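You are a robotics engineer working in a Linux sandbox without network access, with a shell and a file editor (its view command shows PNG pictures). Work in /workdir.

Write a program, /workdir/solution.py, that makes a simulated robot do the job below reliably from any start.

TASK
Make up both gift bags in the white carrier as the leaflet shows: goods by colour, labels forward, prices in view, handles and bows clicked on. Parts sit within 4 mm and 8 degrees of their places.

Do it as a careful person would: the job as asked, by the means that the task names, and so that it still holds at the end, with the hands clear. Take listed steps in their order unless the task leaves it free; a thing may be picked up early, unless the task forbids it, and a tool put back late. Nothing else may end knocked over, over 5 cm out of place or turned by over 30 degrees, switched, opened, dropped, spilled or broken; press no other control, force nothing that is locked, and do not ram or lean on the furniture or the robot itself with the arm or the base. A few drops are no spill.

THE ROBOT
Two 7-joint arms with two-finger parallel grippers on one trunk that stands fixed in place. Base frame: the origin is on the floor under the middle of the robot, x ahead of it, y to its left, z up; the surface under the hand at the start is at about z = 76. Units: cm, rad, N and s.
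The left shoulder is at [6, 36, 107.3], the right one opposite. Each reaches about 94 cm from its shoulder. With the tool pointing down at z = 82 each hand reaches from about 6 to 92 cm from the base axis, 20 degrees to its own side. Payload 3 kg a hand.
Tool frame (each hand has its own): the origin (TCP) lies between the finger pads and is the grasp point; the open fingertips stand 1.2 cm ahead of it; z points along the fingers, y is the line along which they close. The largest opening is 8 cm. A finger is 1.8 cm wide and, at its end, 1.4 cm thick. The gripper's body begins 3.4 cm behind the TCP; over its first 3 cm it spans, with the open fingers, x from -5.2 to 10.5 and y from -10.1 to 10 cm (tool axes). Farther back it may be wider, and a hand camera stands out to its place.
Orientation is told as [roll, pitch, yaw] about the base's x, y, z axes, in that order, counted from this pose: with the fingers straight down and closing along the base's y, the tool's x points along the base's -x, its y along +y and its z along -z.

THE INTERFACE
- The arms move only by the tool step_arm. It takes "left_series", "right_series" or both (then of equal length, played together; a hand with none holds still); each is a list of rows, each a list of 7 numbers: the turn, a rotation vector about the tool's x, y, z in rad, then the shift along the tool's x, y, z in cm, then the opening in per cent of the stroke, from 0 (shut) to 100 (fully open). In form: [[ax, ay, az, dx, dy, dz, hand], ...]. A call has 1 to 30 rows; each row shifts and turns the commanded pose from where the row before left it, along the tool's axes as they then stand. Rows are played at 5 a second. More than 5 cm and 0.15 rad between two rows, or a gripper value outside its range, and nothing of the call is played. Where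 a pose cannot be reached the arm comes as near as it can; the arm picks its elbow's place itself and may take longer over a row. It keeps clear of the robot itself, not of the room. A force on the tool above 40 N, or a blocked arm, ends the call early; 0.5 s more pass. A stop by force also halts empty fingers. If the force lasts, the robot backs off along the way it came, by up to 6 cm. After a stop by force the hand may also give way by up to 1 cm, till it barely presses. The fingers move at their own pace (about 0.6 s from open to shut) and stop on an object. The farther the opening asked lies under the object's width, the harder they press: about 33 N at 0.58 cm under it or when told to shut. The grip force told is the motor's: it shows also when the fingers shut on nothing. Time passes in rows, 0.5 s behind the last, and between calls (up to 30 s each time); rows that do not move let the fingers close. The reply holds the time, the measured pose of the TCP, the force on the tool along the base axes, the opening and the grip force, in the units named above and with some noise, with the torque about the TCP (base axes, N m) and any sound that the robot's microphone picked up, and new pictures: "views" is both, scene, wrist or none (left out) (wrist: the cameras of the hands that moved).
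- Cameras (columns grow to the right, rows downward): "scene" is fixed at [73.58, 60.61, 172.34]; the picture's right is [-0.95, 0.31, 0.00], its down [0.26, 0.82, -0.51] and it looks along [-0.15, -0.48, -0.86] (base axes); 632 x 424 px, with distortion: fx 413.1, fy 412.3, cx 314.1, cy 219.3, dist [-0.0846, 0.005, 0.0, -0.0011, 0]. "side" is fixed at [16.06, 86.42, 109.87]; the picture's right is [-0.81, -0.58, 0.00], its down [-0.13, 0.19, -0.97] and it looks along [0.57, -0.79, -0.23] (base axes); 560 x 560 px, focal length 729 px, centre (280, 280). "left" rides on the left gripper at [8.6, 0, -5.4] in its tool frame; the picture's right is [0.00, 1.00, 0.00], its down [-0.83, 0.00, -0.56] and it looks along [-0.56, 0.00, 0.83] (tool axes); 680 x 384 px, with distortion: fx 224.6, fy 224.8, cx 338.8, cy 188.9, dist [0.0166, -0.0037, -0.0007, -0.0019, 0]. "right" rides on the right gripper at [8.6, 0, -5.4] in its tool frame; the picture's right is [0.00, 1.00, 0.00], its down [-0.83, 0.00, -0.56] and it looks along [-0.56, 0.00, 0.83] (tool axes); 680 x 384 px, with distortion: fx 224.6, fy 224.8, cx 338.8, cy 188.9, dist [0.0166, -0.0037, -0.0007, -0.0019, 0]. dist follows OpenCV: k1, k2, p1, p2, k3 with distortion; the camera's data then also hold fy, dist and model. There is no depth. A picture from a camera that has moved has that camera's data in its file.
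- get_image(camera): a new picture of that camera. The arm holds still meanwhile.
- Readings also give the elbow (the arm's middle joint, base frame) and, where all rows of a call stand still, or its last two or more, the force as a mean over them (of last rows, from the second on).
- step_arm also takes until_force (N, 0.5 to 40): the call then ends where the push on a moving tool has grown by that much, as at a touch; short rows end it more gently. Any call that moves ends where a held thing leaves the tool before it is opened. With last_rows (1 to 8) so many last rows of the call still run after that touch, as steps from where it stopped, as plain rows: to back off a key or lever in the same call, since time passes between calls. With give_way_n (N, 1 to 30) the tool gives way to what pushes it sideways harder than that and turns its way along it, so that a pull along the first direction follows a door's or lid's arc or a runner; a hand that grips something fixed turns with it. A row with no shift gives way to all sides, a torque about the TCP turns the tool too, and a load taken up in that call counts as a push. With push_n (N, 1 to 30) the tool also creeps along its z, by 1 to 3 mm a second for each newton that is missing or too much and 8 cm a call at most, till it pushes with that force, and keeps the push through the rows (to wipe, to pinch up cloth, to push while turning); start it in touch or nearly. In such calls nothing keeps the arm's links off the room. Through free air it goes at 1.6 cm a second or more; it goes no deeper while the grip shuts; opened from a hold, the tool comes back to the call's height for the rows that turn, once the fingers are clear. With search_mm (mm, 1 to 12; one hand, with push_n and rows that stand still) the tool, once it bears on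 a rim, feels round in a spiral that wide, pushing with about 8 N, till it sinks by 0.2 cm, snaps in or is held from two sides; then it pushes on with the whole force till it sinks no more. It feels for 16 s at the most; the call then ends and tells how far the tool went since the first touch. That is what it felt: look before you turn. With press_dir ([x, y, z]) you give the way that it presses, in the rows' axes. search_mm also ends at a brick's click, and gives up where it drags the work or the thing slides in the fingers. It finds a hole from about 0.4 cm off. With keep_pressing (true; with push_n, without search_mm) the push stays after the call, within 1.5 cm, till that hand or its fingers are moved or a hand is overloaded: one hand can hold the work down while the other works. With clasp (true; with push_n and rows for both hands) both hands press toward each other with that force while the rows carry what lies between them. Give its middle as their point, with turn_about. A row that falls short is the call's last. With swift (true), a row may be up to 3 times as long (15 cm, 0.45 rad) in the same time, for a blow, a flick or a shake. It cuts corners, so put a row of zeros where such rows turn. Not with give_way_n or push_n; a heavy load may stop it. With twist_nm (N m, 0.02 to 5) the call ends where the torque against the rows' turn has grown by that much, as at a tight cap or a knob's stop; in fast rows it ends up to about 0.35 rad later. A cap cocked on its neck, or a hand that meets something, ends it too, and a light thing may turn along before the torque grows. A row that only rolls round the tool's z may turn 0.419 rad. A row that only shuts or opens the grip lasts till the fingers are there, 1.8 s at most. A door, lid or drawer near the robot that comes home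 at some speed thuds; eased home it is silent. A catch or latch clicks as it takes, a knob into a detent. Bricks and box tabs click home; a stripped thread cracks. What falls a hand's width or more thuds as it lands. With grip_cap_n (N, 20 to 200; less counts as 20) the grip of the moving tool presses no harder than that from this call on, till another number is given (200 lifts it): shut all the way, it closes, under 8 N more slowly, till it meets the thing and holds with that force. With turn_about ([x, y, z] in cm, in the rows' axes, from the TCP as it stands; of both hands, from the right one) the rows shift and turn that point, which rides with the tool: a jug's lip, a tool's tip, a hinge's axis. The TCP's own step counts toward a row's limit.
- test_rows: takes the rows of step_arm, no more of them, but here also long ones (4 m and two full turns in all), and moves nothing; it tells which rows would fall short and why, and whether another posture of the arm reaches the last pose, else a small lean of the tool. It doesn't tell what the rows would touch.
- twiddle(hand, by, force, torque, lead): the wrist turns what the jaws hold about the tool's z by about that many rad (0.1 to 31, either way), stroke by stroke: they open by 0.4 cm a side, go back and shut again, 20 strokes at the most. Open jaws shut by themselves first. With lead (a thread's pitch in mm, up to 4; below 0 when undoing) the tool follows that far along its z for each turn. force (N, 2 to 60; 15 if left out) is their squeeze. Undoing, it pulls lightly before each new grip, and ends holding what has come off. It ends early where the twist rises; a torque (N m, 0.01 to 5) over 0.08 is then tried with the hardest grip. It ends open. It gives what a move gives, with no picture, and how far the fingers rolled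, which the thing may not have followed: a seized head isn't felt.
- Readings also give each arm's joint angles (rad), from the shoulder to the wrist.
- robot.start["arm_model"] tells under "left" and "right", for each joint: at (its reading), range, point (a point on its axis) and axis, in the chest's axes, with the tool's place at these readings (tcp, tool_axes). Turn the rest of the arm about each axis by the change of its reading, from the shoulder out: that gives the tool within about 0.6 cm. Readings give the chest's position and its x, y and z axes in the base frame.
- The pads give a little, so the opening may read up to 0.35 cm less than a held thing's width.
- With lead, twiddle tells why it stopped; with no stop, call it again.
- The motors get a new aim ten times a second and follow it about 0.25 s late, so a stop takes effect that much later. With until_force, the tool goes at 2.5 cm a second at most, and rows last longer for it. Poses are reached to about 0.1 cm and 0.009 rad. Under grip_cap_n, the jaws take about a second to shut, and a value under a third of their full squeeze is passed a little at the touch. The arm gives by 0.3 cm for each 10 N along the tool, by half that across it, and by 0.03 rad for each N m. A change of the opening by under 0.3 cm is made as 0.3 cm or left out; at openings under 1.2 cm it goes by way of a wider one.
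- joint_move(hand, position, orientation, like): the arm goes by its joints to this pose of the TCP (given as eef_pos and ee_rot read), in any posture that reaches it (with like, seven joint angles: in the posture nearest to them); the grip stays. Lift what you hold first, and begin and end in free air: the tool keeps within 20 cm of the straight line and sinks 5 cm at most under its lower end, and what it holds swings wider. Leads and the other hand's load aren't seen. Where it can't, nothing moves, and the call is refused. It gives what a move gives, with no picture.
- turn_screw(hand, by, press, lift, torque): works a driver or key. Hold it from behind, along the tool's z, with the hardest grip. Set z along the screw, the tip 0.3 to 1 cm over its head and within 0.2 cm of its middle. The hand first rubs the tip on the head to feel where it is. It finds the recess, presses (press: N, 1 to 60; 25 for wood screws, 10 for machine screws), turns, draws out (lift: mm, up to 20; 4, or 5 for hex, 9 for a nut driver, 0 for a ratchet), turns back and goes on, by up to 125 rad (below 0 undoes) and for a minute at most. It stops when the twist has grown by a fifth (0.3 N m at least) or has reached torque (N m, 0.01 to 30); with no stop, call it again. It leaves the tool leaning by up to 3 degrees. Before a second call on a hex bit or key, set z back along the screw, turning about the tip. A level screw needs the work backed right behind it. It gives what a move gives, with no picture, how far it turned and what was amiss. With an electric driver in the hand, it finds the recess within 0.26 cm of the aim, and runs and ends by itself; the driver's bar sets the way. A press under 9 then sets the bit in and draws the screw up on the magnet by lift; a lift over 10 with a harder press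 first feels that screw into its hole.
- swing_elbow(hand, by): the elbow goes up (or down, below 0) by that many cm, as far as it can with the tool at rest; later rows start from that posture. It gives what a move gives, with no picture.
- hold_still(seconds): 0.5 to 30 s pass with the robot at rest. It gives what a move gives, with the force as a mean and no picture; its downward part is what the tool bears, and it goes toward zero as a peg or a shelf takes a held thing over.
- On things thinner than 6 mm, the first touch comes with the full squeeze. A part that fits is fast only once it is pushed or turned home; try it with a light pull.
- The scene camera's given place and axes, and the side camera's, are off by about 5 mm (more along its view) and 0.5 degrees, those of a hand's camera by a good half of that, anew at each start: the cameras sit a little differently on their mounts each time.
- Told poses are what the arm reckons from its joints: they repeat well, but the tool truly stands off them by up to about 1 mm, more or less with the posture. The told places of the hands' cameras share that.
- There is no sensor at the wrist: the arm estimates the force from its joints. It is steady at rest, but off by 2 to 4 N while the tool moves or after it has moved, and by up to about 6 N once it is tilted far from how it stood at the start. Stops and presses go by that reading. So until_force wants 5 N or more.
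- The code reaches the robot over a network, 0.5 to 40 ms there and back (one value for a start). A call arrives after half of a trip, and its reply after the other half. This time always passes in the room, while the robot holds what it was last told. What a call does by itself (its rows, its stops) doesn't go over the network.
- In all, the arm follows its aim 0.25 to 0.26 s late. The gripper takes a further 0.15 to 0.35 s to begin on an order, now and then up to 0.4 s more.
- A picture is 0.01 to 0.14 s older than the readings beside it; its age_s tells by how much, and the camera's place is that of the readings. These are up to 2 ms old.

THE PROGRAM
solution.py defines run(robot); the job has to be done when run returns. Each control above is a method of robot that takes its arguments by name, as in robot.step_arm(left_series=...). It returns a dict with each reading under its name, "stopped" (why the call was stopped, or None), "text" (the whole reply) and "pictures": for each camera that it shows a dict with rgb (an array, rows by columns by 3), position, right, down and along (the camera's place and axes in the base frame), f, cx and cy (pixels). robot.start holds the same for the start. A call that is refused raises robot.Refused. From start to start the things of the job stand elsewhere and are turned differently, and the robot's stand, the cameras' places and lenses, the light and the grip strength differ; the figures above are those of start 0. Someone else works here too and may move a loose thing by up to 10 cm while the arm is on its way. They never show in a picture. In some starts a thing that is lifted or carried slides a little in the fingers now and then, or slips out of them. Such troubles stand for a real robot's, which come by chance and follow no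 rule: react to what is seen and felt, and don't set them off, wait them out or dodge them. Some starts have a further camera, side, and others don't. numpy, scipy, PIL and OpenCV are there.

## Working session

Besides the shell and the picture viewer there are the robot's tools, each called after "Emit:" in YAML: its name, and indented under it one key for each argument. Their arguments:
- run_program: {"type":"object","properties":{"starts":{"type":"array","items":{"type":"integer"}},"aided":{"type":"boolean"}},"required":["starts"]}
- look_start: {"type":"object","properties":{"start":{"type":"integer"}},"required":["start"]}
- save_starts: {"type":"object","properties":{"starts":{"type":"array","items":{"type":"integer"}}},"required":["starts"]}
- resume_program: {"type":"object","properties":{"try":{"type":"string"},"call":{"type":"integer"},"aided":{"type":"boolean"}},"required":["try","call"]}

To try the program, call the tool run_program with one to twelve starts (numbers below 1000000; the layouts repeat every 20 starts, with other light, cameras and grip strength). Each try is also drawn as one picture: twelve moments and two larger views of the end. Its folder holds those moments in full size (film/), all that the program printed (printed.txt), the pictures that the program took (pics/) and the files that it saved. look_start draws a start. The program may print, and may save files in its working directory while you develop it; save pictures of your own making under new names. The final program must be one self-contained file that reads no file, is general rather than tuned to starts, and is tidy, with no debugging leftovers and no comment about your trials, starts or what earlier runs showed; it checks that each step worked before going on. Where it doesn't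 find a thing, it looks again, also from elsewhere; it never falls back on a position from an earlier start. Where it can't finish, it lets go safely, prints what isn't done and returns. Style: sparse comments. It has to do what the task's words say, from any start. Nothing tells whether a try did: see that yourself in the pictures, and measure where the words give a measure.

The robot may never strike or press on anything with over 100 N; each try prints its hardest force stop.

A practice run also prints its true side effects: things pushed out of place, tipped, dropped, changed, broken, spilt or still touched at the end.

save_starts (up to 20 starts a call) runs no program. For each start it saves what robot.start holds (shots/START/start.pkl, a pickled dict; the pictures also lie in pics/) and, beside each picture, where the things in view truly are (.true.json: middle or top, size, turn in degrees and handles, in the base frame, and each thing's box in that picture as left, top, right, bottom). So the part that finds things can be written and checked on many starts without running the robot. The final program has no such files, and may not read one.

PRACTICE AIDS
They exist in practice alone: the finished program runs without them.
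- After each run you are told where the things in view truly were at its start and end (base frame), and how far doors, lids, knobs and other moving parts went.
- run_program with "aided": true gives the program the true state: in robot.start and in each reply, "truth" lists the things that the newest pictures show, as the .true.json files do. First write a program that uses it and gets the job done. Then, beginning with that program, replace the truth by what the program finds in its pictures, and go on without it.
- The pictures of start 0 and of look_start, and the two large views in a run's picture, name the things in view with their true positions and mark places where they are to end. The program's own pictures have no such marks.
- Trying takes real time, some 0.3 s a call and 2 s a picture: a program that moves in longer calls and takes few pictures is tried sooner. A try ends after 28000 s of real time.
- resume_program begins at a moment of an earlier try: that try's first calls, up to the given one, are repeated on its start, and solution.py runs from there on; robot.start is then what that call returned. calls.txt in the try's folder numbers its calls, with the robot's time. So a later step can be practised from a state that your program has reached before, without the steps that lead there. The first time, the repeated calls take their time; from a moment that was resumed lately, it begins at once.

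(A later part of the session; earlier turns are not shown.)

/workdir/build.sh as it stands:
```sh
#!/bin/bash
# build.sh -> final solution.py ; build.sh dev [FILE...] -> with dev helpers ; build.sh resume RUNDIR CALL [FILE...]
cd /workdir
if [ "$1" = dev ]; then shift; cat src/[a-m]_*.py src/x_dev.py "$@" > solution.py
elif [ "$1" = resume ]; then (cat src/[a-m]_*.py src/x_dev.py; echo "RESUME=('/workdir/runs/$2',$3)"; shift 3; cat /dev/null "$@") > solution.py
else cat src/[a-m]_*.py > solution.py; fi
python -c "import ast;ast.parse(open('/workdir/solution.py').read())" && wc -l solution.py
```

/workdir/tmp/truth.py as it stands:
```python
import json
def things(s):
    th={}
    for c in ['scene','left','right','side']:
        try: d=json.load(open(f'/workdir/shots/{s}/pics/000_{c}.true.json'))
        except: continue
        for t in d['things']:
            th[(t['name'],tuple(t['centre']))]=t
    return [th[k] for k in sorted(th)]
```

```bash
cd /workdir && cat src/f_find.py; cat tmp/lib.py; ./build.sh dev
```

```text
# ---------------------------------------------------------------- finding things anywhere on the table

AREA = np.array([(46, -64, TABLE + 0.2), (100, 64, TABLE + 21)])
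VOXEL = 0.4
UPRIGHT, TUMBLED = (1, 1, 0.4, 0.3, 0.3, 10), (1, 1, 0.6, 10, 10, 10)


def on_plane(view, image, origin, across, down, size):
    """The picture laid out on a grid of points, with zero for those that the camera can't see."""
    H = view.K @ inv(view.pose)[:3] @ np.array([(*across, 0), (*down, 0), (*origin, 1)]).T
    laid = cv2.warpPerspective(image, H, size, flags=cv2.INTER_LINEAR | cv2.WARP_INVERSE_MAP)
    if H[2, 2] + min(0, H[2, 0] * size[0]) + min(0, H[2, 1] * size[1]) < 0:
        laid[H[2, 0] * np.arange(size[0]) + H[2, 1] * np.arange(size[1])[:, None] + H[2, 2] < 0] = 0
    return laid


def best_views(thing, pose, views, count=8):
    """The views that show most of a thing."""
    points = apply(pose, thing.shape.corners[::max(1, len(thing.shape.corners) // 12)])
    worth = np.array([v.shows(points).mean() / apart(v.pose, frame(points.mean(0)))[0] for v in views])
    return [views[i] for i in np.argsort(-worth)[:count] if worth[i] > 0]


def refined(thing, pose, views, others, spread, reach=10):
    """The belief that a guessed pose leads to."""
    trial = Thing(thing.kind, thing.colour, pose)
    belief = Belief(trial, frame(trial.middle), spread)
    near = [t for t in others if np.linalg.norm(t.middle - trial.middle) < t.shape.radius + 22]
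    views = best_views(thing, pose, views)
    if views:
        fit([belief], views, near, reach)
    return belief


def find_printed(thing, views, others):
    """The most likely belief about an upright thing whose flat print faces the robot."""
    level, yaws, step = {"leaflet": (TABLE, range(-18, 19, 6), 1.5), "carrier": (TABLE, range(-19, 20, 2), 0.5),
                         "flag": (TABLE + 0.8, range(-24, 25, 12), 0.5)}[thing.kind]
    own = thing.prints[0]
    small = cv2.resize(own.image, None, fx=0.5, fy=0.5, interpolation=cv2.INTER_AREA)
    m, span = own.MARGIN, int(62 / own.step / 2)
    corner = own.points[m:m + 2, m:m + 2].mean((0, 1))
    across, down = 2 * (own.points[m, m + 1] - own.points[m, m]), 2 * (own.points[m + 1, m] - own.points[m, m])
    size = small.shape[1] + 2 * span, small.shape[0] + 2
    frames = [upright(x, 0, level, yaw - 90) for yaw in yaws for x in np.arange(50, 98, step)]
    scores = np.zeros((len(frames), 2 * span + 1))
    for view in views:
        image = cv2.GaussianBlur(view.pale, (0, 0), 1)
        for score, T in zip(scores, frames):
            if apply(inv(T), view.pose[:3, 3])[1] < corner[1] - 4:
                laid = on_plane(view, image, apply(T, corner - span * across - down), T[:3, :3] @ across, T[:3, :3] @ down, size)
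                score += np.maximum(cv2.matchTemplate(laid, small, cv2.TM_CCOEFF_NORMED).max(0), 0) ** 4
    best = zip(*np.unravel_index(np.argsort(-scores, None)[:2000], scores.shape))
    poses = [frames[i] @ frame((j - span) * across) for i, j in best]
    poses = [T for T in poses if all(apart(T, t.pose)[0] > 2.5 for t in others if t.kind == thing.kind)]
    spread = (1, 1, 0.1, 0.3, 3 if thing.kind == "flag" else 0.3, 6)
    beliefs = [refined(thing, T, views, others, spread) for T in distinct(poses, (0, 0, 0), 3, 2.5)]
    for belief in beliefs:
        belief.score = sum(own.likeness(belief.pose, v) for v in views) / np.linalg.norm(stripes(own.image, 11))
    return max(beliefs, key=lambda b: b.score, default=None)


def covered(view, bodies):
    mask = np.zeros(view.size[::-1], np.uint8)
    mask[-26:] = 1
    for shape, T in bodies:
        for solid in shape.solids:
            corners = apply(T, solid.corners)
            if solid.look != CLEAR and apply(inv(view.pose), corners)[:, 2].min() > 0.5:
                cv2.fillConvexPoly(mask, cv2.convexHull(view.project(corners).round().astype(np.int32)), 1)
    return cv2.dilate(mask, np.ones((5, 5)))


def occupancy(colour, views, others):
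    """For each voxel over the table that no other thing fills, the share of the views in which it has this colour."""
    nx, ny, nz = ((AREA[1] - AREA[0]) / VOXEL).astype(int)
    sums = np.zeros((nz, nx, ny, 2), np.float32)
    for view in views:
        rgb = view.rgb
        own, rival = (cv2.dilate(tint(rgb, c), np.ones((2, 2))) for c in sorted(COLOURS, key=colour.__ne__))
        free = 1 - covered(view, [*view.screens, *((t.shape, t.pose) for t in others if t.colour)])
        image = np.dstack([own * free, (1 - 0.7 * rival) * free]).astype(np.float32)
        for k in range(nz):
            sums[k] += on_plane(view, image, AREA[0] + k * VOXEL * EZ, VOXEL * EY, VOXEL * EX, (ny, nx))
    volume = np.moveaxis(sums[..., 0] / (sums[..., 1] + 0.6), 0, -1)
    cells = np.argwhere(volume > 0.15)
    for other in others:
        local = apply(inv(other.pose), AREA[0] + VOXEL * cells)
        near = np.nonzero(((local > other.shape.low - 0.4) & (local < other.shape.high + 0.4)).all(1))[0]
        volume[tuple(cells[near[other.shape.gap(local[near]) < (0.3 if other.colour else 0)]].T)] = 0
    return volume


@lru_cache(None)
def rests(kind):
    """The ways a part can stand, and those it can lie: its frames on a support."""
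    lying = {"tote": [], "bow": [turn(EY, roll) @ turn(EX, tilt) @ turn(EZ, face) for roll in (-20, 0, 20)
                                 for tilt in (60, 82, 104) for face in (0, 180)]}.get(kind, [turn(EX, 90)])
    yaws = range(0, 360, {"tote": 6, "handle": 6}.get(kind, 15))
    return [[turn(EZ, yaw) @ shift(0, 0, -apply(tilt, SHAPES[kind].corners)[:, 2].min()) @ tilt for tilt in tilts for yaw in yaws]
            for tilts in ([np.eye(4)], lying) if tilts]


@lru_cache(None)
def probes(kind):
    """Points that must have the part's colour, the first being its anchor, and points round it that should not."""
    shape, random = SHAPES[kind], np.random.default_rng(0)
    tinted = Shape([s for s in shape.solids if s.look == TINT])
    anchor, lowest = {"handle": ((0, 0, 16.1), 4), "tote": ((0, -5.2, 9.1), 8),
                      "gel": ((0, 0, 15.4), 10.5)}.get(kind, ((0, 0, 4.5), -1))
    points = random.uniform((*shape.low[:2] - 2, lowest), shape.high + 2, (30000, 3))
    gap = tinted.gap(points)
    return np.vstack([anchor, points[(gap > -0.4) & (gap < -0.05)][:120]]), points[(gap > 0.4) & (gap < 1)][:120]


def guesses(kind, frames, volume):
    """Poses and their scores, by how well the part fills a patch of its colour and no more."""
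    core, shell = probes(kind)
    pad, poses, scores = 55, [], []
    wide = np.ascontiguousarray(np.pad(volume ** 2, pad))
    strides, wide = np.array(wide.strides) // wide.itemsize, wide.ravel()
    spots = [np.argwhere(layer > 0.45) for layer in np.moveaxis(volume, 2, 0)]
    for T in frames:
        anchor = apply(T, core[0])
        inner, outer = (np.round((apply(T, p) - anchor) / VOXEL).astype(int) @ strides for p in (core, shell))
        heights = anchor[2] + np.array([0, 0.4, 0.8] + [-0.4, 1.3] * (kind == "bow")) - (AREA[0, 2] - TABLE)
        cells = np.vstack([np.c_[spots[k], np.full(len(spots[k]), k)] for k in np.unique(np.round(heights / VOXEL).astype(int))])
        at = (cells + pad) @ strides
        for count, kept in ((16, 300), (None, 12)):
            score = wide[at[:, None] + inner[:count]].mean(1) - 0.5 * wide[at[:, None] + outer[:count]].mean(1)
            order = np.argsort(-score)[:kept]
            cells, at, score = cells[order], at[order], score[order]
        poses += [moved(T, AREA[0] + VOXEL * cell - anchor) for cell in cells]
        scores += list(score)
    return [poses[i] for i in np.argsort(scores)[::-1]]


def distinct(poses, middle, count, far, wide=180):
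    """The first poses that differ from each other by a distance or an angle."""
    poses, kept = np.array(poses).reshape(-1, 4, 4), []
    while len(poses) and len(kept) < count:
        kept.append(poses[0])
        away = np.linalg.norm((poses - poses[0]) @ np.r_[middle, 1], axis=1)
        poses = poses[(away > far) | (np.einsum("nij,ij->n", poses[:, :3, :3], poses[0, :3, :3]) < 1 + 2 * np.cos(np.radians(wide)))]
    return kept


def find_tinted(thing, views, others):
    """The most likely belief about a coloured part, wherever it stands or lies."""
    volume, middle = occupancy(thing.colour, views, others), thing.shape.middle
    families = [guesses(thing.kind, frames, volume) for frames in rests(thing.kind)]
    refine = lambda poses: [refined(thing, T, views, others, spread_for(thing, T)) for T in poses]
    firsts = (8, 1.5, 15) if thing.kind == "tote" else (3, 2.5)
    best = max(refine([T for poses in families for T in distinct(poses, middle, *firsts)]),
               key=lambda b: b.score + 0.2 * (standing(b.pose) and thing.kind != "bow"), default=None)
    if best and thing.kind == "bow":
        near = [[T for T in poses if np.linalg.norm(apply(T - best.pose, middle)) < 2] for poses in families]
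        best = max([best] + refine(distinct(near[0], middle, 2, 9, 25) + distinct(near[1], middle, 12, 9, 25)), key=lambda b: b.score)
    for angle in {"bow": (180, 180), "tote": (180,), "gel": (90, 45, -45)}.get(thing.kind, ()) if best else ():
        best = max([best] + refine([best.pose @ turn(EZ, angle)]), key=lambda b: b.score)
    return best


def standing(pose):
    return pose[2, 2] > 0.98


def spread_for(thing, pose):
    return UPRIGHT if standing(pose) and thing.kind != "bow" else TUMBLED


def greenness(rgb):
    r, g, b = np.moveaxis(np.log(np.maximum(rgb, 0) + 0.03), -1, 0)
    return ramp(g - r, 0.03, 0.15) * ramp(g - b, 0.1, 0.3)


def face_evidence(thing, pose, views, bodies):
    """How well the views bear out which way a part faces."""
    if thing.kind == "pouf":
        leaf = apply(pose, LEAF)
        return sum(greenness(sample(v.rgb, v.project(leaf)[None])[0]) @ v.shows(leaf, bodies) for v in views) / 2
    return sum(p.likeness(pose, v, bodies) for v in views for p in thing.prints)


def orient(thing, views, others):
    """Turns a bottle or pouf about its own axis to where its label or leaf shows, if it does."""
    views, bodies = best_views(thing, thing.pose, views, 6), [(t.shape, t.pose) for t in others if t.colour]
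    if thing.kind == "pouf":
        turns = [turn(EZ, a) @ shift(0, 0, 4.5) @ turn(EY, b) @ shift(0, 0, -4.5) for a in (0, 180)
                 for b in ((0,) if standing(thing.pose) else (0, 180))]
    else:
        turns = [turn(EZ, a) for a in range(0, 360, 6)]
    evidence = np.array([face_evidence(thing, thing.pose @ T, views, bodies) for T in turns])
    thing.faced = evidence.max() > 2
    if thing.faced:
        thing.put(thing.pose @ turns[evidence.argmax()])


SURE = {"leaflet": 0.8, "carrier": 0.6, "flag": 0.4, "tote": 0.35, "gel": 0.27, "mist": 0.3, "pouf": 0.62, "handle": 0.4, "bow": 0.42}


def find(thing, views, others):
    """Searches the whole table for a thing; tells whether it was found."""
    belief = (find_tinted if thing.colour else find_printed)(thing, views, others)
    if belief is None or belief.score < SURE[thing.kind]:
        return False
    thing.put(belief.pose)
    if thing.kind in ("gel", "mist", "pouf"):
        orient(thing, views, others)
        thing.put(refined(thing, thing.pose, views, others, spread_for(thing, thing.pose), 6).pose)
    if standing(thing.pose) and thing.pose[0, 1] * {"handle": 1, "mist": -(not thing.faced)}.get(thing.kind, 0) < 0:
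        thing.put(thing.pose @ turn(EZ, 180))
    return True


def find_stand(kind, held, slots, views, others):
    """The board that things stand in, from where they are and where its slots lie."""
    stand = Thing(kind)
    poses = [upright(*t.pose[:2, 3], TABLE, heading(t.pose[:3, 0])) @ inv(slot) for t in held for slot in slots]
    best = max((refined(stand, T, views, others, (1, 1, 0.1, 0.3, 0.3, 4), 12) for T in poses), key=lambda b: b.score, default=None)
    stand.pose = best.pose if best and best.score > 0.5 else None
    return stand


def colours_shown(leaflet, views):
    """The colours of the left and the right bag in the leaflet's first panel."""
    patch = [[(u + du, 0, 20 + dv) for du in (-1, 0, 1) for dv in (-1, 0, 1)] for u in (-16.5, -10.7)]
    points = apply(leaflet.pose @ turn(EX, -14), patch).reshape(-1, 3)
    lead = 0
    for view in views:
        rgb = sample(view.rgb, view.project(points)[None])[0]
        lead += ((tint(rgb, COLOURS[0]) - tint(rgb, COLOURS[1])) * view.shows(points)) @ np.repeat((1, -1), 9)
    return COLOURS if lead >= 0 else COLOURS[::-1]
import pickle,sys,time,glob,os
sys.path.insert(0,'/workdir/tmp')
from mont import mont
for _f in sorted(glob.glob('/workdir/src/[a-m]_*.py')): exec(compile(open(_f).read(),_f,'exec'))
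np.set_printoptions(precision=2,suppress=True,linewidth=170)
def bright(a,g=0.7): return np.clip((a/255.)**g*255,0,255).astype(np.uint8)
def oldviews(S):
    out=[]
    for s in S:
        L=Lens(); sc=[(fingers(round(s['w'],1)),s['T'])]
        if 'poses' in s:
            o='left' if s['hand']=='right' else 'right'; sc+=[(fingers(round(s['widths'][o],1)),s['poses'][o]),(PALM,s['poses'][o])]
        v=View(s['pic'],L,sc); L.fix=inv(v.told)@s['C']; L.white=np.float32({'left':(195,162,140),'right':(190,176,160)}[s['hand']]); v.tag=s['tag']; out.append(v)
    return out
def overlay(v,items,z=2,others=(),crop=True,size=None,text=''):
    im=cv2.resize(bright(v.raw[...,::-1]),None,fx=z,fy=z,interpolation=cv2.INTER_CUBIC); U=[]
    for k,(sh,T) in enumerate(items):
        P=outline(sh,T,v.pose[:3,3])[0]
        if len(P): P=P[v.shows(P,[b for j,b in enumerate(items) if j!=k]+list(others))]
        for u in (v.project(P)+.5)*z-.5: cv2.circle(im,(int(round(u[0]*8)),int(round(u[1]*8))),6,[(0,255,0),(255,255,0),(0,0,255)][min(k,1)],-1,cv2.LINE_AA,3)
        if k==0: U=v.project(apply(T,sh.corners))*z
    if crop:
        lo,hi=np.clip(U.min(0),0,v.size*z),np.clip(U.max(0),0,v.size*z); c=(lo+hi)/2; r=int(max((hi-lo).max()/2*1.15,40))
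        im=cv2.getRectSubPix(im,(2*r,2*r),(float(c[0]),float(c[1])))
        im=cv2.resize(im,(size or 480,)*2,interpolation=cv2.INTER_AREA if 2*r>(size or 480) else cv2.INTER_CUBIC)
    if v.pose[2,1]>-0.05: im=cv2.rotate(im,cv2.ROTATE_180)
    if text: cv2.putText(im,text,(5,16),0,0.5,(0,0,0),3); cv2.putText(im,text,(5,16),0,0.5,(0,255,255),1)
    return im
def rect(v,T,plane,lim,ppc=40,grid=1,label=''):
    ax,val=plane; u=np.arange(lim[0],lim[1],1/ppc); w=np.arange(lim[3],lim[2],-1/ppc); U,V=np.meshgrid(u,w)
    P=np.stack({'z':[U,V,0*U+val],'y':[U,0*U+val,V],'x':[0*U+val,U,V]}[ax],-1)
    px=v.project(apply(T,P)).astype(np.float32)
    o=bright(cv2.remap(v.raw,px[...,0],px[...,1],cv2.INTER_CUBIC))[...,::-1].copy()
    for a in np.arange(np.ceil(lim[0]),lim[1],grid):
        for b in np.arange(np.ceil(lim[2]),lim[3],grid):
            cv2.drawMarker(o,(int(round((a-lim[0])*ppc)),int(round((lim[3]-b)*ppc))),(0,255,0) if a and b else (255,255,0),cv2.MARKER_CROSS,5,1)
        cv2.putText(o,'%g'%a,(int((a-lim[0])*ppc)-5,12),0,0.4,(255,0,0),1)
    for b in np.arange(np.ceil(lim[2]),lim[3],grid): cv2.putText(o,'%g'%b,(0,int((lim[3]-b)*ppc)+4),0,0.4,(255,0,0),1)
    cv2.putText(o,label+' %s=%g'%plane,(25,30),0,0.55,(0,0,0),2)
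    return o
def p6(T): return np.r_[T[:3,3],Rotation.from_matrix(T[:3,:3]).as_euler('xyz',degrees=True)]
from truth import things as _things
NAMES={'gift tote':'tote','rose pouf':'pouf','shower gel':'gel','body mist':'mist','tote handle':'handle','clip bow':'bow','price flag':'flag','bag carrier':'carrier','bag leaflet':'leaflet'}
def from_truth(ts):
    out=[]
    for t in ts:
        k=[v for n,v in NAMES.items() if n in t['name']]
        if not k: continue
        k=k[0]; c={'purple':'purple','violet':'purple','orange':'orange','citrus':'orange'}.get(t['name'].split()[0])
        if k=='leaflet': continue
        T=upright(*t['centre'],t['yaw'])@turn(EX,t['tilt'] if k!='flag' else -t['tilt'])@shift(0,0,-t['size'][2]/2)
        out.append(Thing(k,c,T))
    return out
OFFS={0:(0,0),1:(0,0),2:(5,5),3:(5,5),4:(0,0),5:(-5,-5),6:(0,10),7:(5,0),8:(5,5),9:(0,0),10:(5,0),11:(0,5),12:(5,5),13:(0,5),14:(5,-10),15:(-5,5),16:(5,-10),17:(0,-5),18:(0,-10),19:(-5,10)}
def load(run):
    run=glob.glob('/workdir/runs/%03d_*'%run)[0] if isinstance(run,int) else run
    V=[]; lenses={}
    for k,s in enumerate(pickle.load(open(run+'/log.pkl','rb'))):
        h=s['hand']; o='left' if h=='right' else 'right'
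        if h not in lenses: lenses[h]=Lens(); lenses[h].fix,lenses[h].white=s['lens']
        sc=[(fingers(round(s['widths'][h],1)),s['poses'][h]),(fingers(round(s['widths'][o],1)),s['poses'][o]),(PALM,s['poses'][o])]
        v=View(dict(s['pic'],rgb=cv2.imdecode(s['png'],1)),lenses[h],sc); v.tag,v.id,v.hand,v.log=s['tag'],k,h,s; del s['png']
        v.things=[Thing(*t) for t in s['things'] if t[0] in SHAPES]; V.append(v)
    return V
def upr(v,txt=True):
    a=bright(v.raw[...,::-1]).copy()
    if v.pose[2,1]>-0.05: a=cv2.rotate(a,cv2.ROTATE_180)
    if txt: cv2.putText(a,f"{v.id} {v.hand[0]} {v.tag}",(10,20),0,0.7,(0,255,0),2)
    return a
def get(v,name): return [t for t in v.things if t.name==name][0]
def truths(V):
    seen={}
    for v in V:
        for t in v.log['truth'] or []: seen[t['name'],tuple(t['centre'])]=t
    return list(seen.values())
1913 solution.py
```

Emit:
run_program:
  starts: [0,22]
  aided: true

```text
start 0: the program ran to its end; ended at 440 s after 244 calls; force stops 0; side effects: violet tag on the floor; violet mist is still touched; picture: runs/010_start0/film.png
truly, at the start (base frame, cm): white bag carrier middle [72.5, -0.7, 77.2], turned -87.0 degrees; purple gift tote middle [77.4, 37.7, 81.5], turned -90.0 degrees; violet shower gel middle [61.8, -42.9, 85.3], turned -90.0 degrees; violet body mist middle [86.1, -17.3, 85.7], turned 94.0 degrees; purple rose pouf middle [61.1, 22.7, 81.4], turned -90.0 degrees; price flag middle [75.7, 22.0, 81.5], turned -90.0 degrees; orange gift tote middle [62.9, 43.7, 81.5], turned -76.0 degrees; citrus shower gel middle [74.1, -43.1, 85.3], turned -137.0 degrees; citrus body mist middle [59.8, -33.9, 86.5], turned -38.0 degrees; orange rose pouf middle [68.7, 22.7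, 81.4], turned -90.0 degrees; price flag middle [81.2, 22.0, 81.5], turned -90.0 degrees; purple tote handle middle [79.8, -33.5, 85.0], turned -90.0 degrees; purple clip bow middle [56.9, -16.1, 77.3], turned -105.0 degrees; orange tote handle middle [85.3, -33.5, 85.0], turned -90.0 degrees; orange clip bow middle [70.0, -25.3, 80.9], turned -90.0 degrees; bag board middle [70.5, 31.5, 77.5], turned -90.0 degrees
truly, at the end (base frame, cm): white bag carrier middle [72.5, -0.7, 77.2], turned -87.0 degrees; purple gift tote middle [72.0, 7.5, 82.5], turned -87.0 degrees; violet shower gel middle [77.2, 11.3, 90.9], turned -83.0 degrees; violet body mist middle [57.9, 0.2, 88.2], turned 87.0 degrees; purple rose pouf middle [68.7, 10.0, 86.8], turned -91.0 degrees; price flag middle [59.2, -2.5, 0.1], turned 90.0 degrees; orange gift tote middle [73.0, -9.6, 82.4], turned -86.0 degrees; citrus shower gel middle [75.4, -6.1, 86.3], turned -80.0 degrees; citrus body mist middle [59.8, -33.9, 86.5], turned -38.0 degrees; orange rose pouf middle [70.5, -7.4, 86.5], turned -84.0 degrees; price flag middle [58.2, 13.0, 76.1], turned 58.0 degrees; purple tote handle middle [79.8, -33.5, 85.0], turned -90.0 degrees; purple clip bow middle [56.9, -16.1, 77.3], turned -105.0 degrees; orange tote handle middle [85.3, -33.5, 85.0], turned -90.0 degrees; orange clip bow middle [70.0, -25.3, 80.9], turned -90.0 degrees; gift bag leaflet middle [89.2, 20.0, 90.8], turned -90.0 degrees
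  File "solution.py", line 1211, in travel
    raise Trouble(f"no free way for the {arm.name} hand")
<run_path>.Trouble: no free way for the left hand

real 613s calls 244

start 22: the program ran to its end; ended at 517 s after 269 calls; force stops 0; side effects: violet handle is still touched; picture: runs/010_start22/film.png
truly, at the start (base frame, cm): white bag carrier middle [79.0, 4.0, 77.2], turned -90.0 degrees; purple gift tote middle [80.6, 44.7, 81.5], turned -86.0 degrees; violet shower gel middle [68.2, -35.2, 85.3], turned -2.0 degrees; violet body mist middle [75.0, -29.4, 86.5], turned -90.0 degrees; purple rose pouf middle [65.3, 20.6, 80.6], turned -160.0 degrees; price flag middle [79.9, 28.9, 81.5], turned -86.0 degrees; orange gift tote middle [66.9, 43.8, 81.5], turned -86.0 degrees; citrus shower gel middle [75.0, -37.9, 85.3], turned -90.0 degrees; citrus body mist middle [80.5, -22.1, 86.5], turned -8.0 degrees; orange rose pouf middle [72.9, 29.2, 81.4], turned -86.0 degrees; price flag middle [85.4, 29.2, 81.5], turned -86.0 degrees; purple tote handle middle [84.8, -28.5, 85.0], turned -90.0 degrees; purple clip bow middle [63.4, -16.6, 78.1], turned 36.0 degrees; orange tote handle middle [90.3, -28.5, 85.0], turned -90.0 degrees; orange clip bow middle [72.5, -17.7, 78.8], turned -128.0 degrees; water glass middle [65.0, -58.3, 81.3], turned -90.0 degrees
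truly, at the end (base frame, cm): white bag carrier middle [79.0, 4.0, 77.2], turned -90.0 degrees; purple gift tote middle [78.9, 12.7, 81.7], turned -90.0 degrees; violet shower gel middle [81.5, 15.3, 85.9], turned -89.0 degrees; violet body mist middle [81.6, 9.0, 87.1], turned -90.0 degrees; purple rose pouf middle [76.4, 14.8, 86.1], turned -91.0 degrees; price flag middle [74.9, -9.1, 86.2], turned -90.0 degrees; orange gift tote middle [79.1, -4.7, 81.7], turned -90.0 degrees; citrus shower gel middle [81.8, -2.0, 85.9], turned -91.0 degrees; citrus body mist middle [81.7, -8.4, 87.1], turned -91.0 degrees; orange rose pouf middle [76.1, -2.7, 86.1], turned -96.0 degrees; price flag middle [74.4, 8.3, 86.2], turned -90.0 degrees; purple tote handle middle [84.8, -28.5, 90.5], turned -90.0 degrees; purple clip bow middle [63.4, -16.6, 78.1], turned 36.0 degrees; orange tote handle middle [90.3, -28.5, 85.0], turned -90.0 degrees; orange clip bow middle [72.5, -17.7, 78.8], turned -128.0 degrees; bottle board middle [77.8, -28.5, 78.4], turned -90.0 degrees
  File "solution.py", line 1211, in travel
    raise Trouble(f"no free way for the {arm.name} hand")
<run_path>.Trouble: no free way for the right hand

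real 711s calls 269
```

```bash
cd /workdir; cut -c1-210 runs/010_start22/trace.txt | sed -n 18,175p
```

```text
  #18 view 7 l
  #19 30.9 l 8  [ 40.08  44.04 111.97] F [-1.4 -0.8  0.3] w 7.99 left joints allow a turn about the tool's z of: [4.363, -3.316]
  #20 33.3 r 9  [ 51.99 -46.3  102.41] F [-0.7  0.1  0.5] w 7.99 right joints allow a turn about the tool's z of: [3.316, -2.618]
  #21 view 8 r
  #22 35.7 r 9  [ 66.32 -40.64 105.52] F [-0.3 -1.   2.3] w 7.99 right joints allow a turn about the tool's z of: [2.967, -2.967]
  #23 view 9 r
  #24 39.8 r 17  [ 47.13 -26.5   99.53] F [-2.3  0.   0.8] w 7.99 right joints allow a turn about the tool's z of: [2.618, -4.887]
  #25 view 10 r
  #26 43.4 r 15  [ 71.24 -24.94 105.82] F [-1.5 -1.9  0.3] w 7.99 right joints allow a turn about the tool's z of: [1.571, -4.538]
  #27 view 11 r
  #28 46.8 r 14  [ 53.56 -10.44 101.76] F [-0.5  2.3  0.4] w 7.99 right joints allow a turn about the tool's z of: [0.524, -5.061]
  #29 view 12 r
  #30 49.8 r 12  [ 68.2   -8.04 103.98] F [-1.4 -0.8 -1.2] w 7.99 right joints allow a turn about the tool's z of: [1.745, -4.363]
  #31 view 13 r
  #32 53.3 r 14  [ 50.64  -9.67 100.9 ] F [-1.7 -0.7  3.4] w 7.99 right joints allow a turn about the tool's z of: [2.967, -3.316]
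  #33 view 14 r
  #34 55.9 r 10  [ 62.67 -29.85 109.62] F [ 1.5 -1.6 -0.5] w 7.99 right joints allow a turn about the tool's z of: [2.269, -3.316]
  #35 view 15 r
  #36 58.3 r 8  [ 39.96 -43.94 111.96] F [1.5 1.5 1.7] w 7.99 right joints allow a turn about the tool's z of: [3.316, -4.363]
ORANGE TOTE INSTALL
checkpoint 36
 orange tote fetch left seat c0.7 w0.3 [0.00 -5.20 8.60|180.0 0.0 180.0]
  #37 92.0 l 16  [61.85 43.47 91.36] F [-1.6  1.6  0. ] w 2.18 left joints allow a turn about the tool's z of: [2.094, -4.363]
  #38 view 16 l
    fit fetch [16] orange tote s0.75 n573 d [-0.08 0.03 0.07|-0.0 0.1 -0.0] err [0.08 0.09 0.14] yaw -0.4 tilt 0.1/0
  #39 93.3 l 3  [61.76 43.52 90.06] F [ 0.7  0.9 -0.4] w 2.18 left joints allow a turn about the tool's z of: [2.094, -4.363]
  #40 96.0 l 11 {'until_force': 7} [61.74 43.51 85.38] F [0.3 0.  0.9] w 2.18 left joints allow a turn about the tool's z of: [2.618, -4.363]
  #41 97.4 l 2  [61.74 43.52 85.39] F [0.  0.  0.9] w 0.31 left joints allow a turn about the tool's z of: [2.618, -4.363]
  #42 98.9 l 5  [61.75 43.56 88.33] F [ 0.2  0.9 -1.7] w 0.31 left joints allow a turn about the tool's z of: [2.094, -4.363]
 orange tote seat
  #43 104.4 l 24  [73.8  -4.78 88.04] F [-1.3  0.5  0.4] w 0.31 left joints allow a turn about the tool's z of: [2.793, -3.316]
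  #44 view 17 l
    fit line_up [17] orange tote s0.55 n273 d [-0.04 0.12 -0.02|-0.3 -0.1 0.1] err [0.18 0.07 0.07] yaw 0.1 tilt 0.1/0
    fit line_up [17] carrier s0.96 n111 d [0.01 0.04 0.00|-0.0 -0.1 -0.1] err [0.18 0.03 0.03] yaw -0.0 tilt 0.2/0
  #45 105.7 l 2  [73.81 -4.79 88.17] F [-0.7  0.6  0. ] w 0.31 left joints allow a turn about the tool's z of: [2.793, -3.316]
  #46 106.7 l 2  [73.79 -4.79 88.16] F [-1.2  0.5 -1.2] w 0.31 left joints allow a turn about the tool's z of: [2.793, -3.316]
  #47 108.4 l 6 {'until_force': 7} [73.8  -4.8  85.92] F [ 1.1  0.9 -0.5] w 0.31 left joints allow a turn about the tool's z of: [2.793, -3.316]
  #48 110.1 l 12 {'until_force': 6} [73.81 -4.8  85.58] F [0.  1.6 1.1] w 0.31 left joints allow a turn about the tool's z of: [2.793, -3.316] / stopped in row 6 (left hand): the force on the tool changed by as
  #49 111.5 l 2  [73.8  -4.8  85.59] F [0.2 1.4 0.4] w 2.2 left joints allow a turn about the tool's z of: [2.793, -3.316]
  #50 113.4 l 7  [73.79 -4.77 91.59] F [-0.9  0.   0.6] w 2.2 left joints allow a turn about the tool's z of: [2.793, -3.316]
  #51 view 18 l
  #52 view 19 r
    fit seat [18, 19] orange tote s0.65 n759 d [-0.00 0.00 -0.06|-0.2 0.1 -0.0] err [0.1  0.05 0.07] yaw 0.1 tilt 0.1/0
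    fit seat [18, 19] carrier s0.96 n646 d [0.16 -0.01 0.01|-0.2 0.4 -0.1] err [ 0.16 -0.13  0.04] yaw -0.1 tilt 0.2/0
 = orange tote [-0.18 0.05 0.62|0.0 -0.2 0.2] real 150s
PURPLE TOTE INSTALL
checkpoint 52
 purple tote fetch left seat c0.6 w0.3 [0.00 -5.20 8.60|180.0 0.0 180.0]
  #53 117.6 l 16  [75.56 44.41 91.26] F [-0.8  0.1  0.2] w 2.2 left joints allow a turn about the tool's z of: [2.269, -4.014]
  #54 view 20 l
    fit fetch [20] purple tote s0.74 n569 d [-0.02 0.04 0.10|-0.1 0.1 0.1] err [0.16 0.02 0.11] yaw -0.4 tilt 0.1/0
  #55 118.8 l 3  [75.66 44.34 89.88] F [0.2 0.9 0.7] w 2.2 left joints allow a turn about the tool's z of: [2.443, -4.014]
  #56 121.4 l 10 {'until_force': 7} [75.53 44.34 85.39] F [-0.2  0.4  1.4] w 2.2 left joints allow a turn about the tool's z of: [2.443, -4.189]
  #57 122.7 l 2  [75.54 44.35 85.41] F [-0.1  0.4  1.4] w 0.31 left joints allow a turn about the tool's z of: [2.443, -4.189]
  #58 124.3 l 5  [75.53 44.32 88.4 ] F [-0.5 -0.2 -0.3] w 0.31 left joints allow a turn about the tool's z of: [2.443, -4.014]
 purple tote seat
  #59 129.0 l 20  [73.97 12.62 88.14] F [-0.2  0.3 -0.3] w 0.31 left joints allow a turn about the tool's z of: [2.793, -3.665]
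  #60 view 21 l
  #61 134.2 r 22  [67.84  2.02 86.37] F [-2.6  1.6  1. ] w 7.99 right joints allow a turn about the tool's z of: [3.316, -5.061]
  #62 view 22 r
  #63 141.8 r 30  [ 69.71 -23.1  110.16] F [-1.7  0.8  0.1] w 7.99 right joints allow a turn about the tool's z of: [3.142, -2.618]
  #64 145.1 r 10  [79.12  0.   94.85] F [-0.7 -0.8 -0.8] w 7.99 right joints allow a turn about the tool's z of: [3.665, -2.269]
  #65 view 23 r
    fit line_up [21, 22, 23] purple tote s0.60 n977 d [-0.07 0.08 0.03|-0.5 -0.4 0.1] err [0.05 0.13 0.04] yaw 0.5 tilt 0.7/0
    fit line_up [21, 22, 23] carrier s0.90 n631 d [-0.15 -0.08 0.07|0.0 -0.3 0.1] err [0.09 0.02 0.11] yaw 0.0 tilt 0.1/0
  #66 146.3 l 2  [73.79 12.7  88.23] F [-1.5 -0.1 -2.5] w 0.31 left joints allow a turn about the tool's z of: [2.793, -3.665]
  #67 147.2 l 2  [73.77 12.68 88.22] F [-1.6 -0.3 -2.1] w 0.31 left joints allow a turn about the tool's z of: [2.793, -3.665]
  #68 149.0 l 6 {'until_force': 7} [73.81 12.79 86.01] F [ 1.2  0.9 -0.5] w 0.31 left joints allow a turn about the tool's z of: [2.793, -3.665]
  #69 150.7 l 12 {'until_force': 6} [73.81 12.7  85.59] F [1.1 0.  1. ] w 0.31 left joints allow a turn about the tool's z of: [2.793, -3.665] / stopped in row 6 (left hand): the force on the tool changed by as
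  #70 152.0 l 2  [73.77 12.75 85.6 ] F [0.3 0.7 0.7] w 2.2 left joints allow a turn about the tool's z of: [2.793, -3.665]
  #71 154.0 l 7  [73.72 12.74 91.6 ] F [-1.2  0.3  0.1] w 2.2 left joints allow a turn about the tool's z of: [2.793, -3.665]
  #72 view 24 l
  #73 view 25 r
    fit seat [24, 25] purple tote s0.68 n941 d [-0.04 -0.04 0.01|-0.0 0.4 -0.1] err [0.08 0.05 0.12] yaw 0.1 tilt 0.2/0
    fit seat [24, 25] carrier s0.86 n373 d [-0.05 0.02 -0.03|0.1 -0.0 -0.1] err [0.11 0.07 0.08] yaw -0.1 tilt 0.2/0
 = purple tote [0.01 -0.05 0.61|-0.2 0.2 0.1] real 206s
FLAG INSTALL
checkpoint 73
 flag fetch left seat c1.3 w4.2 [0.00 -0.05 8.19|180.0 -15.0 90.0]
  #74 159.0 r 18  [ 40.24 -44.06 112.15] F [-0.2 -0.4  0.4] w 7.99 right joints allow a turn about the tool's z of: [3.316, -4.363]
  #75 162.8 l 16  [78.86 28.83 90.85] F [-0.3  1.6  0.3] w 5.99 left joints allow a turn about the tool's z of: [1.047, -5.411]
  #76 view 26 l
    fit fetch [26] flag s0.94 n69 d [0.04 -0.06 -0.06|-0.3 0.1 -1.3] err [ 0.12 -0.03  0.05] yaw -0.6 tilt 2.4/3
  #77 164.0 l 3  [79.11 28.79 89.46] F [-0.4  0.4  0.3] w 5.99 left joints allow a turn about the tool's z of: [1.047, -5.411]
  #78 166.8 l 11 {'until_force': 7} [80.08 28.9  84.97] F [-0.7  1.8  1.3] w 5.99 left joints allow a turn about the tool's z of: [1.047, -5.411]
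  #79 168.6 l 2  [80.08 28.91 84.97] F [-0.7  1.7  1.2] w 4.19 left joints allow a turn about the tool's z of: [1.047, -5.411]
  #80 170.2 l 5  [80.14 28.87 87.99] F [ 0.6  1.  -0.4] w 4.19 left joints allow a turn about the tool's z of: [1.047, -5.411]
 flag seat
  #81 174.5 l 18  [74.49 -8.91 95.8 ] F [0.1 1.4 1.1] w 4.19 left joints allow a turn about the tool's z of: [1.396, -4.712]
  #82 view 27 l
    fit line_up [27] flag s0.95 n67 d [0.04 -0.13 -0.26|2.0 0.1 0.2] err [ 0.07 -0.01 -0.26] yaw 0.3 tilt 2.0/1
    fit line_up [27] orange tote s0.76 n640 d [0.31 0.05 0.01|-0.0 0.2 0.0] err [ 0.09 -0.03  0.18] yaw 0.1 tilt 0.2/0
  #83 176.1 l 2  [74.87 -9.15 96.12] F [0. 1. 1.] w 4.19 left joints allow a turn about the tool's z of: [1.222, -4.712]
  #84 view 28 l
  #85 view 29 r
    fit line_up [28, 29] flag s0.86 n88 d [0.02 0.05 0.08|0.7 -0.0 0.0] err [ 0.08 -0.05 -0.26] yaw 0.8 tilt 0.8/2
    fit line_up [28, 29] orange tote s0.69 n929 d [-0.01 -0.02 -0.02|-0.0 0.0 0.1] err [ 0.07 -0.02  0.16] yaw 0.2 tilt 0.2/0
  #86 177.3 l 2  [74.96 -9.15 96.07] F [0.1 0.3 0.2] w 4.19 left joints allow a turn about the tool's z of: [1.222, -4.712]
  #87 178.3 l 2  [74.88 -9.09 96.05] F [0.4 0.9 0.3] w 4.19 left joints allow a turn about the tool's z of: [1.222, -4.712]
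  #88 181.4 l 13 {'until_force': 7} [75.02 -9.08 90.45] F [-0.3  2.3  1.9] w 4.19 left joints allow a turn about the tool's z of: [1.396, -4.712]
  #89 183.8 l 13 {'until_force': 6} [75.01 -9.07 89.68] F [1.6 1.3 0.9] w 4.19 left joints allow a turn about the tool's z of: [1.396, -4.712] / stopped in row 9 (left hand): the force on the tool changed by as
  #90 185.1 l 2  [74.99 -9.08 89.65] F [ 0.3  2.4 -0.2] w 5.99 left joints allow a turn about the tool's z of: [1.396, -4.712]
  #91 187.1 l 7  [73.74 -9.1  95.56] F [ 0.3  0.7 -0.7] w 5.99 left joints allow a turn about the tool's z of: [1.396, -4.712]
  #92 view 30 l
  #93 view 31 r
    fit seat [30, 31] flag s0.78 n86 d [0.02 0.02 0.10|-4.7 0.2 -4.1] err [0.08 0.02 0.  ] yaw -4.1 tilt 4.8/4
    fit seat [30, 31] orange tote s0.67 n822 d [-0.01 -0.03 -0.03|-0.1 -0.0 -0.4] err [ 0.04 -0.01  0.13] yaw -0.2 tilt 0.2/0
 = flag [-0.08 -0.23 0.37|-4.7 0.5 -3.9] real 255s
ORANGE POUF INSTALL
checkpoint 93
 orange pouf fetch left seat c1.2 w3.4 [-0.23 0.00 7.77|180.0 15.0 180.0]
  #94 191.4 l 17  [72.67 30.89 90.15] F [ 0.4 -0.4  1.4] w 5.2 left joints allow a turn about the tool's z of: [2.618, -4.014]
  #95 view 32 l
    fit fetch [32] orange pouf s0.62 n34 d [-0.01 -0.02 -0.09|0.1 -0.1 -5.8] err [ 0.03 -0.11 -0.1 ] yaw -5.4 tilt 0.5/0
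  #96 192.6 l 3  [72.92 30.54 88.87] F [0.  1.9 0.1] w 5.2 left joints allow a turn about the tool's z of: [2.618, -4.014]
  #97 195.4 l 11 {'until_force': 7} [72.91 29.31 84.46] F [0.7 0.6 1.4] w 5.2 left joints allow a turn about the tool's z of: [2.618, -4.014]
  #98 197.4 l 2  [72.91 29.32 84.46] F [0.9 0.6 1.3] w 3.71 left joints allow a turn about the tool's z of: [2.618, -4.014]
  #99 199.0 l 5  [72.93 29.37 87.93] F [ 0.2  0.7 -1.3] w 3.71 left joints allow a turn about the tool's z of: [2.618, -4.014]
 orange pouf seat
  #100 203.5 l 19  [76.48 -2.62 95.45] F [-1.6  1.  -0.3] w 3.71 left joints allow a turn about the tool's z of: [2.618, -3.316]
  #101 view 33 l
  #102 207.4 r 16  [ 72.58 -13.05  97.76] F [-1.1  1.7 -1.6] w 7.99 right joints allow a turn about the tool's z of: [3.491, -3.316]
  #103 view 34 r
  #104 214.4 r 30  [ 59.22 -12.7   92.53] F [-1.6  2.6  0.7] w 7.99 right joints allow a turn about the tool's z of: [2.443, -3.142]
  #105 217.2 r 11  [66.75 -3.53 86.16] F [-1.9  0.8 -0.7] w 7.99 right joints allow a turn about the tool's z of: [2.793, -4.538]
  #106 view 35 r
    fit line_up [33, 34, 35] orange pouf s0.63 n110 d [-0.04 -0.03 -0.03|-0.7 -1.0 2.5] err [ 0.06 -0.04 -0.1 ] yaw 0.5 tilt 1.8/1
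    fit line_up [33, 34, 35] orange tote s0.66 n1107 d [-0.09 -0.06 -0.10|0.3 0.3 -0.1] err [-0.02  0.08  0.03] yaw -0.3 tilt 0.2/0
  #107 218.3 l 2  [76.43 -2.67 95.45] F [-0.3  0.6  1. ] w 3.71 left joints allow a turn about the tool's z of: [2.618, -3.491]
  #108 view 36 l
  #109 view 37 r
    fit line_up [36, 37] orange pouf s0.65 n69 d [0.11 0.03 -0.17|2.7 2.3 4.5] err [ 0.06 -0.18 -0.29] yaw 4.4 tilt 4.0/2
    fit line_up [36, 37] orange tote s0.70 n733 d [-0.02 0.02 -0.06|0.1 0.0 -0.0] err [-0.    0.1  -0.03] yaw -0.3 tilt 0.4/0
  #110 219.5 l 2  [76.48 -2.51 95.59] F [-0.7  0.4  0.1] w 3.71 left joints allow a turn about the tool's z of: [2.443, -3.491]
  #111 view 38 l
  #112 view 39 r
    fit line_up [38, 39] orange pouf s0.65 n65 d [-0.15 0.08 -0.03|1.4 -2.2 1.0] err [ 0.12 -0.04 -0.26] yaw 5.7 tilt 2.9/2
    fit line_up [38, 39] orange tote s0.71 n766 d [0.00 -0.02 0.00|-0.0 0.1 0.1] err [-0.02  0.1  -0.03] yaw -0.2 tilt 0.4/0
  #113 220.7 l 2  [76.58 -2.76 95.52] F [0.2 1.2 1. ] w 3.71 left joints allow a turn about the tool's z of: [2.443, -3.491]
  #114 view 40 l
  #115 view 41 r
  #116 221.7 l 2  [76.54 -2.62 95.58] F [-0.1  1.3  0.6] w 3.71 left joints allow a turn about the tool's z of: [2.443, -3.491]
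  #117 225.1 l 14 {'until_force': 7} [76.41 -2.79 89.44] F [-0.7  0.8 -0.1] w 3.71 left joints allow a turn about the tool's z of: [2.443, -3.491]
  #118 226.6 l 13 {'until_force': 6} [76.43 -2.78 89.2 ] F [-0.1  0.7  1.6] w 3.71 left joints allow a turn about the tool's z of: [2.443, -3.491] / stopped in row 5 (left hand): the force on the tool changed b
  #119 227.9 l 2  [76.43 -2.78 89.2 ] F [-0.1  0.7  1.4] w 5.2 left joints allow a turn about the tool's z of: [2.443, -3.491]
  #120 229.7 l 6  [77.04 -1.28 95.  ] F [0.7 0.7 0.4] w 5.2 left joints allow a turn about the tool's z of: [2.443, -3.491]
  #121 view 42 l
  #122 view 43 r
    fit seat [42, 43] orange pouf s0.58 n59 d [-0.10 0.04 0.17|9.4 -4.4 7.6] err [ 0.5  -0.1  -0.07] yaw 13.2 tilt 10.7/1
    fit seat [42, 43] orange tote s0.73 n731 d [-0.00 -0.02 0.01|-0.1 -0.1 -0.1] err [-0.04  0.1  -0.02] yaw -0.3 tilt 0.2/0
 = orange pouf [0.28 0.84 1.08|9.4 -4.7 7.5] real 315s
FLAG INSTALL
checkpoint 122
 flag fetch left seat c1.4 w4.2 [0.00 -0.05 8.19|180.0 15.0 -90.0]
  #123 236.7 r 30  [ 40.3  -44.2  111.52] F [-1.1 -2.6  0.1] w 7.99 right joints allow a turn about the tool's z of: [3.316, -4.363]
  #124 237.4 r 1  [ 40.07 -44.08 112.05] F [-0.1 -0.3 -1.4] w 7.99 right joints allow a turn about the tool's z of: [3.316, -4.363]
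  #125 242.2 l 21  [84.56 29.26 91.05] F [-1.5  1.5  1. ] w 6.01 left joints allow a turn about the tool's z of: [4.014, -2.094]
  #126 view 44 l
```

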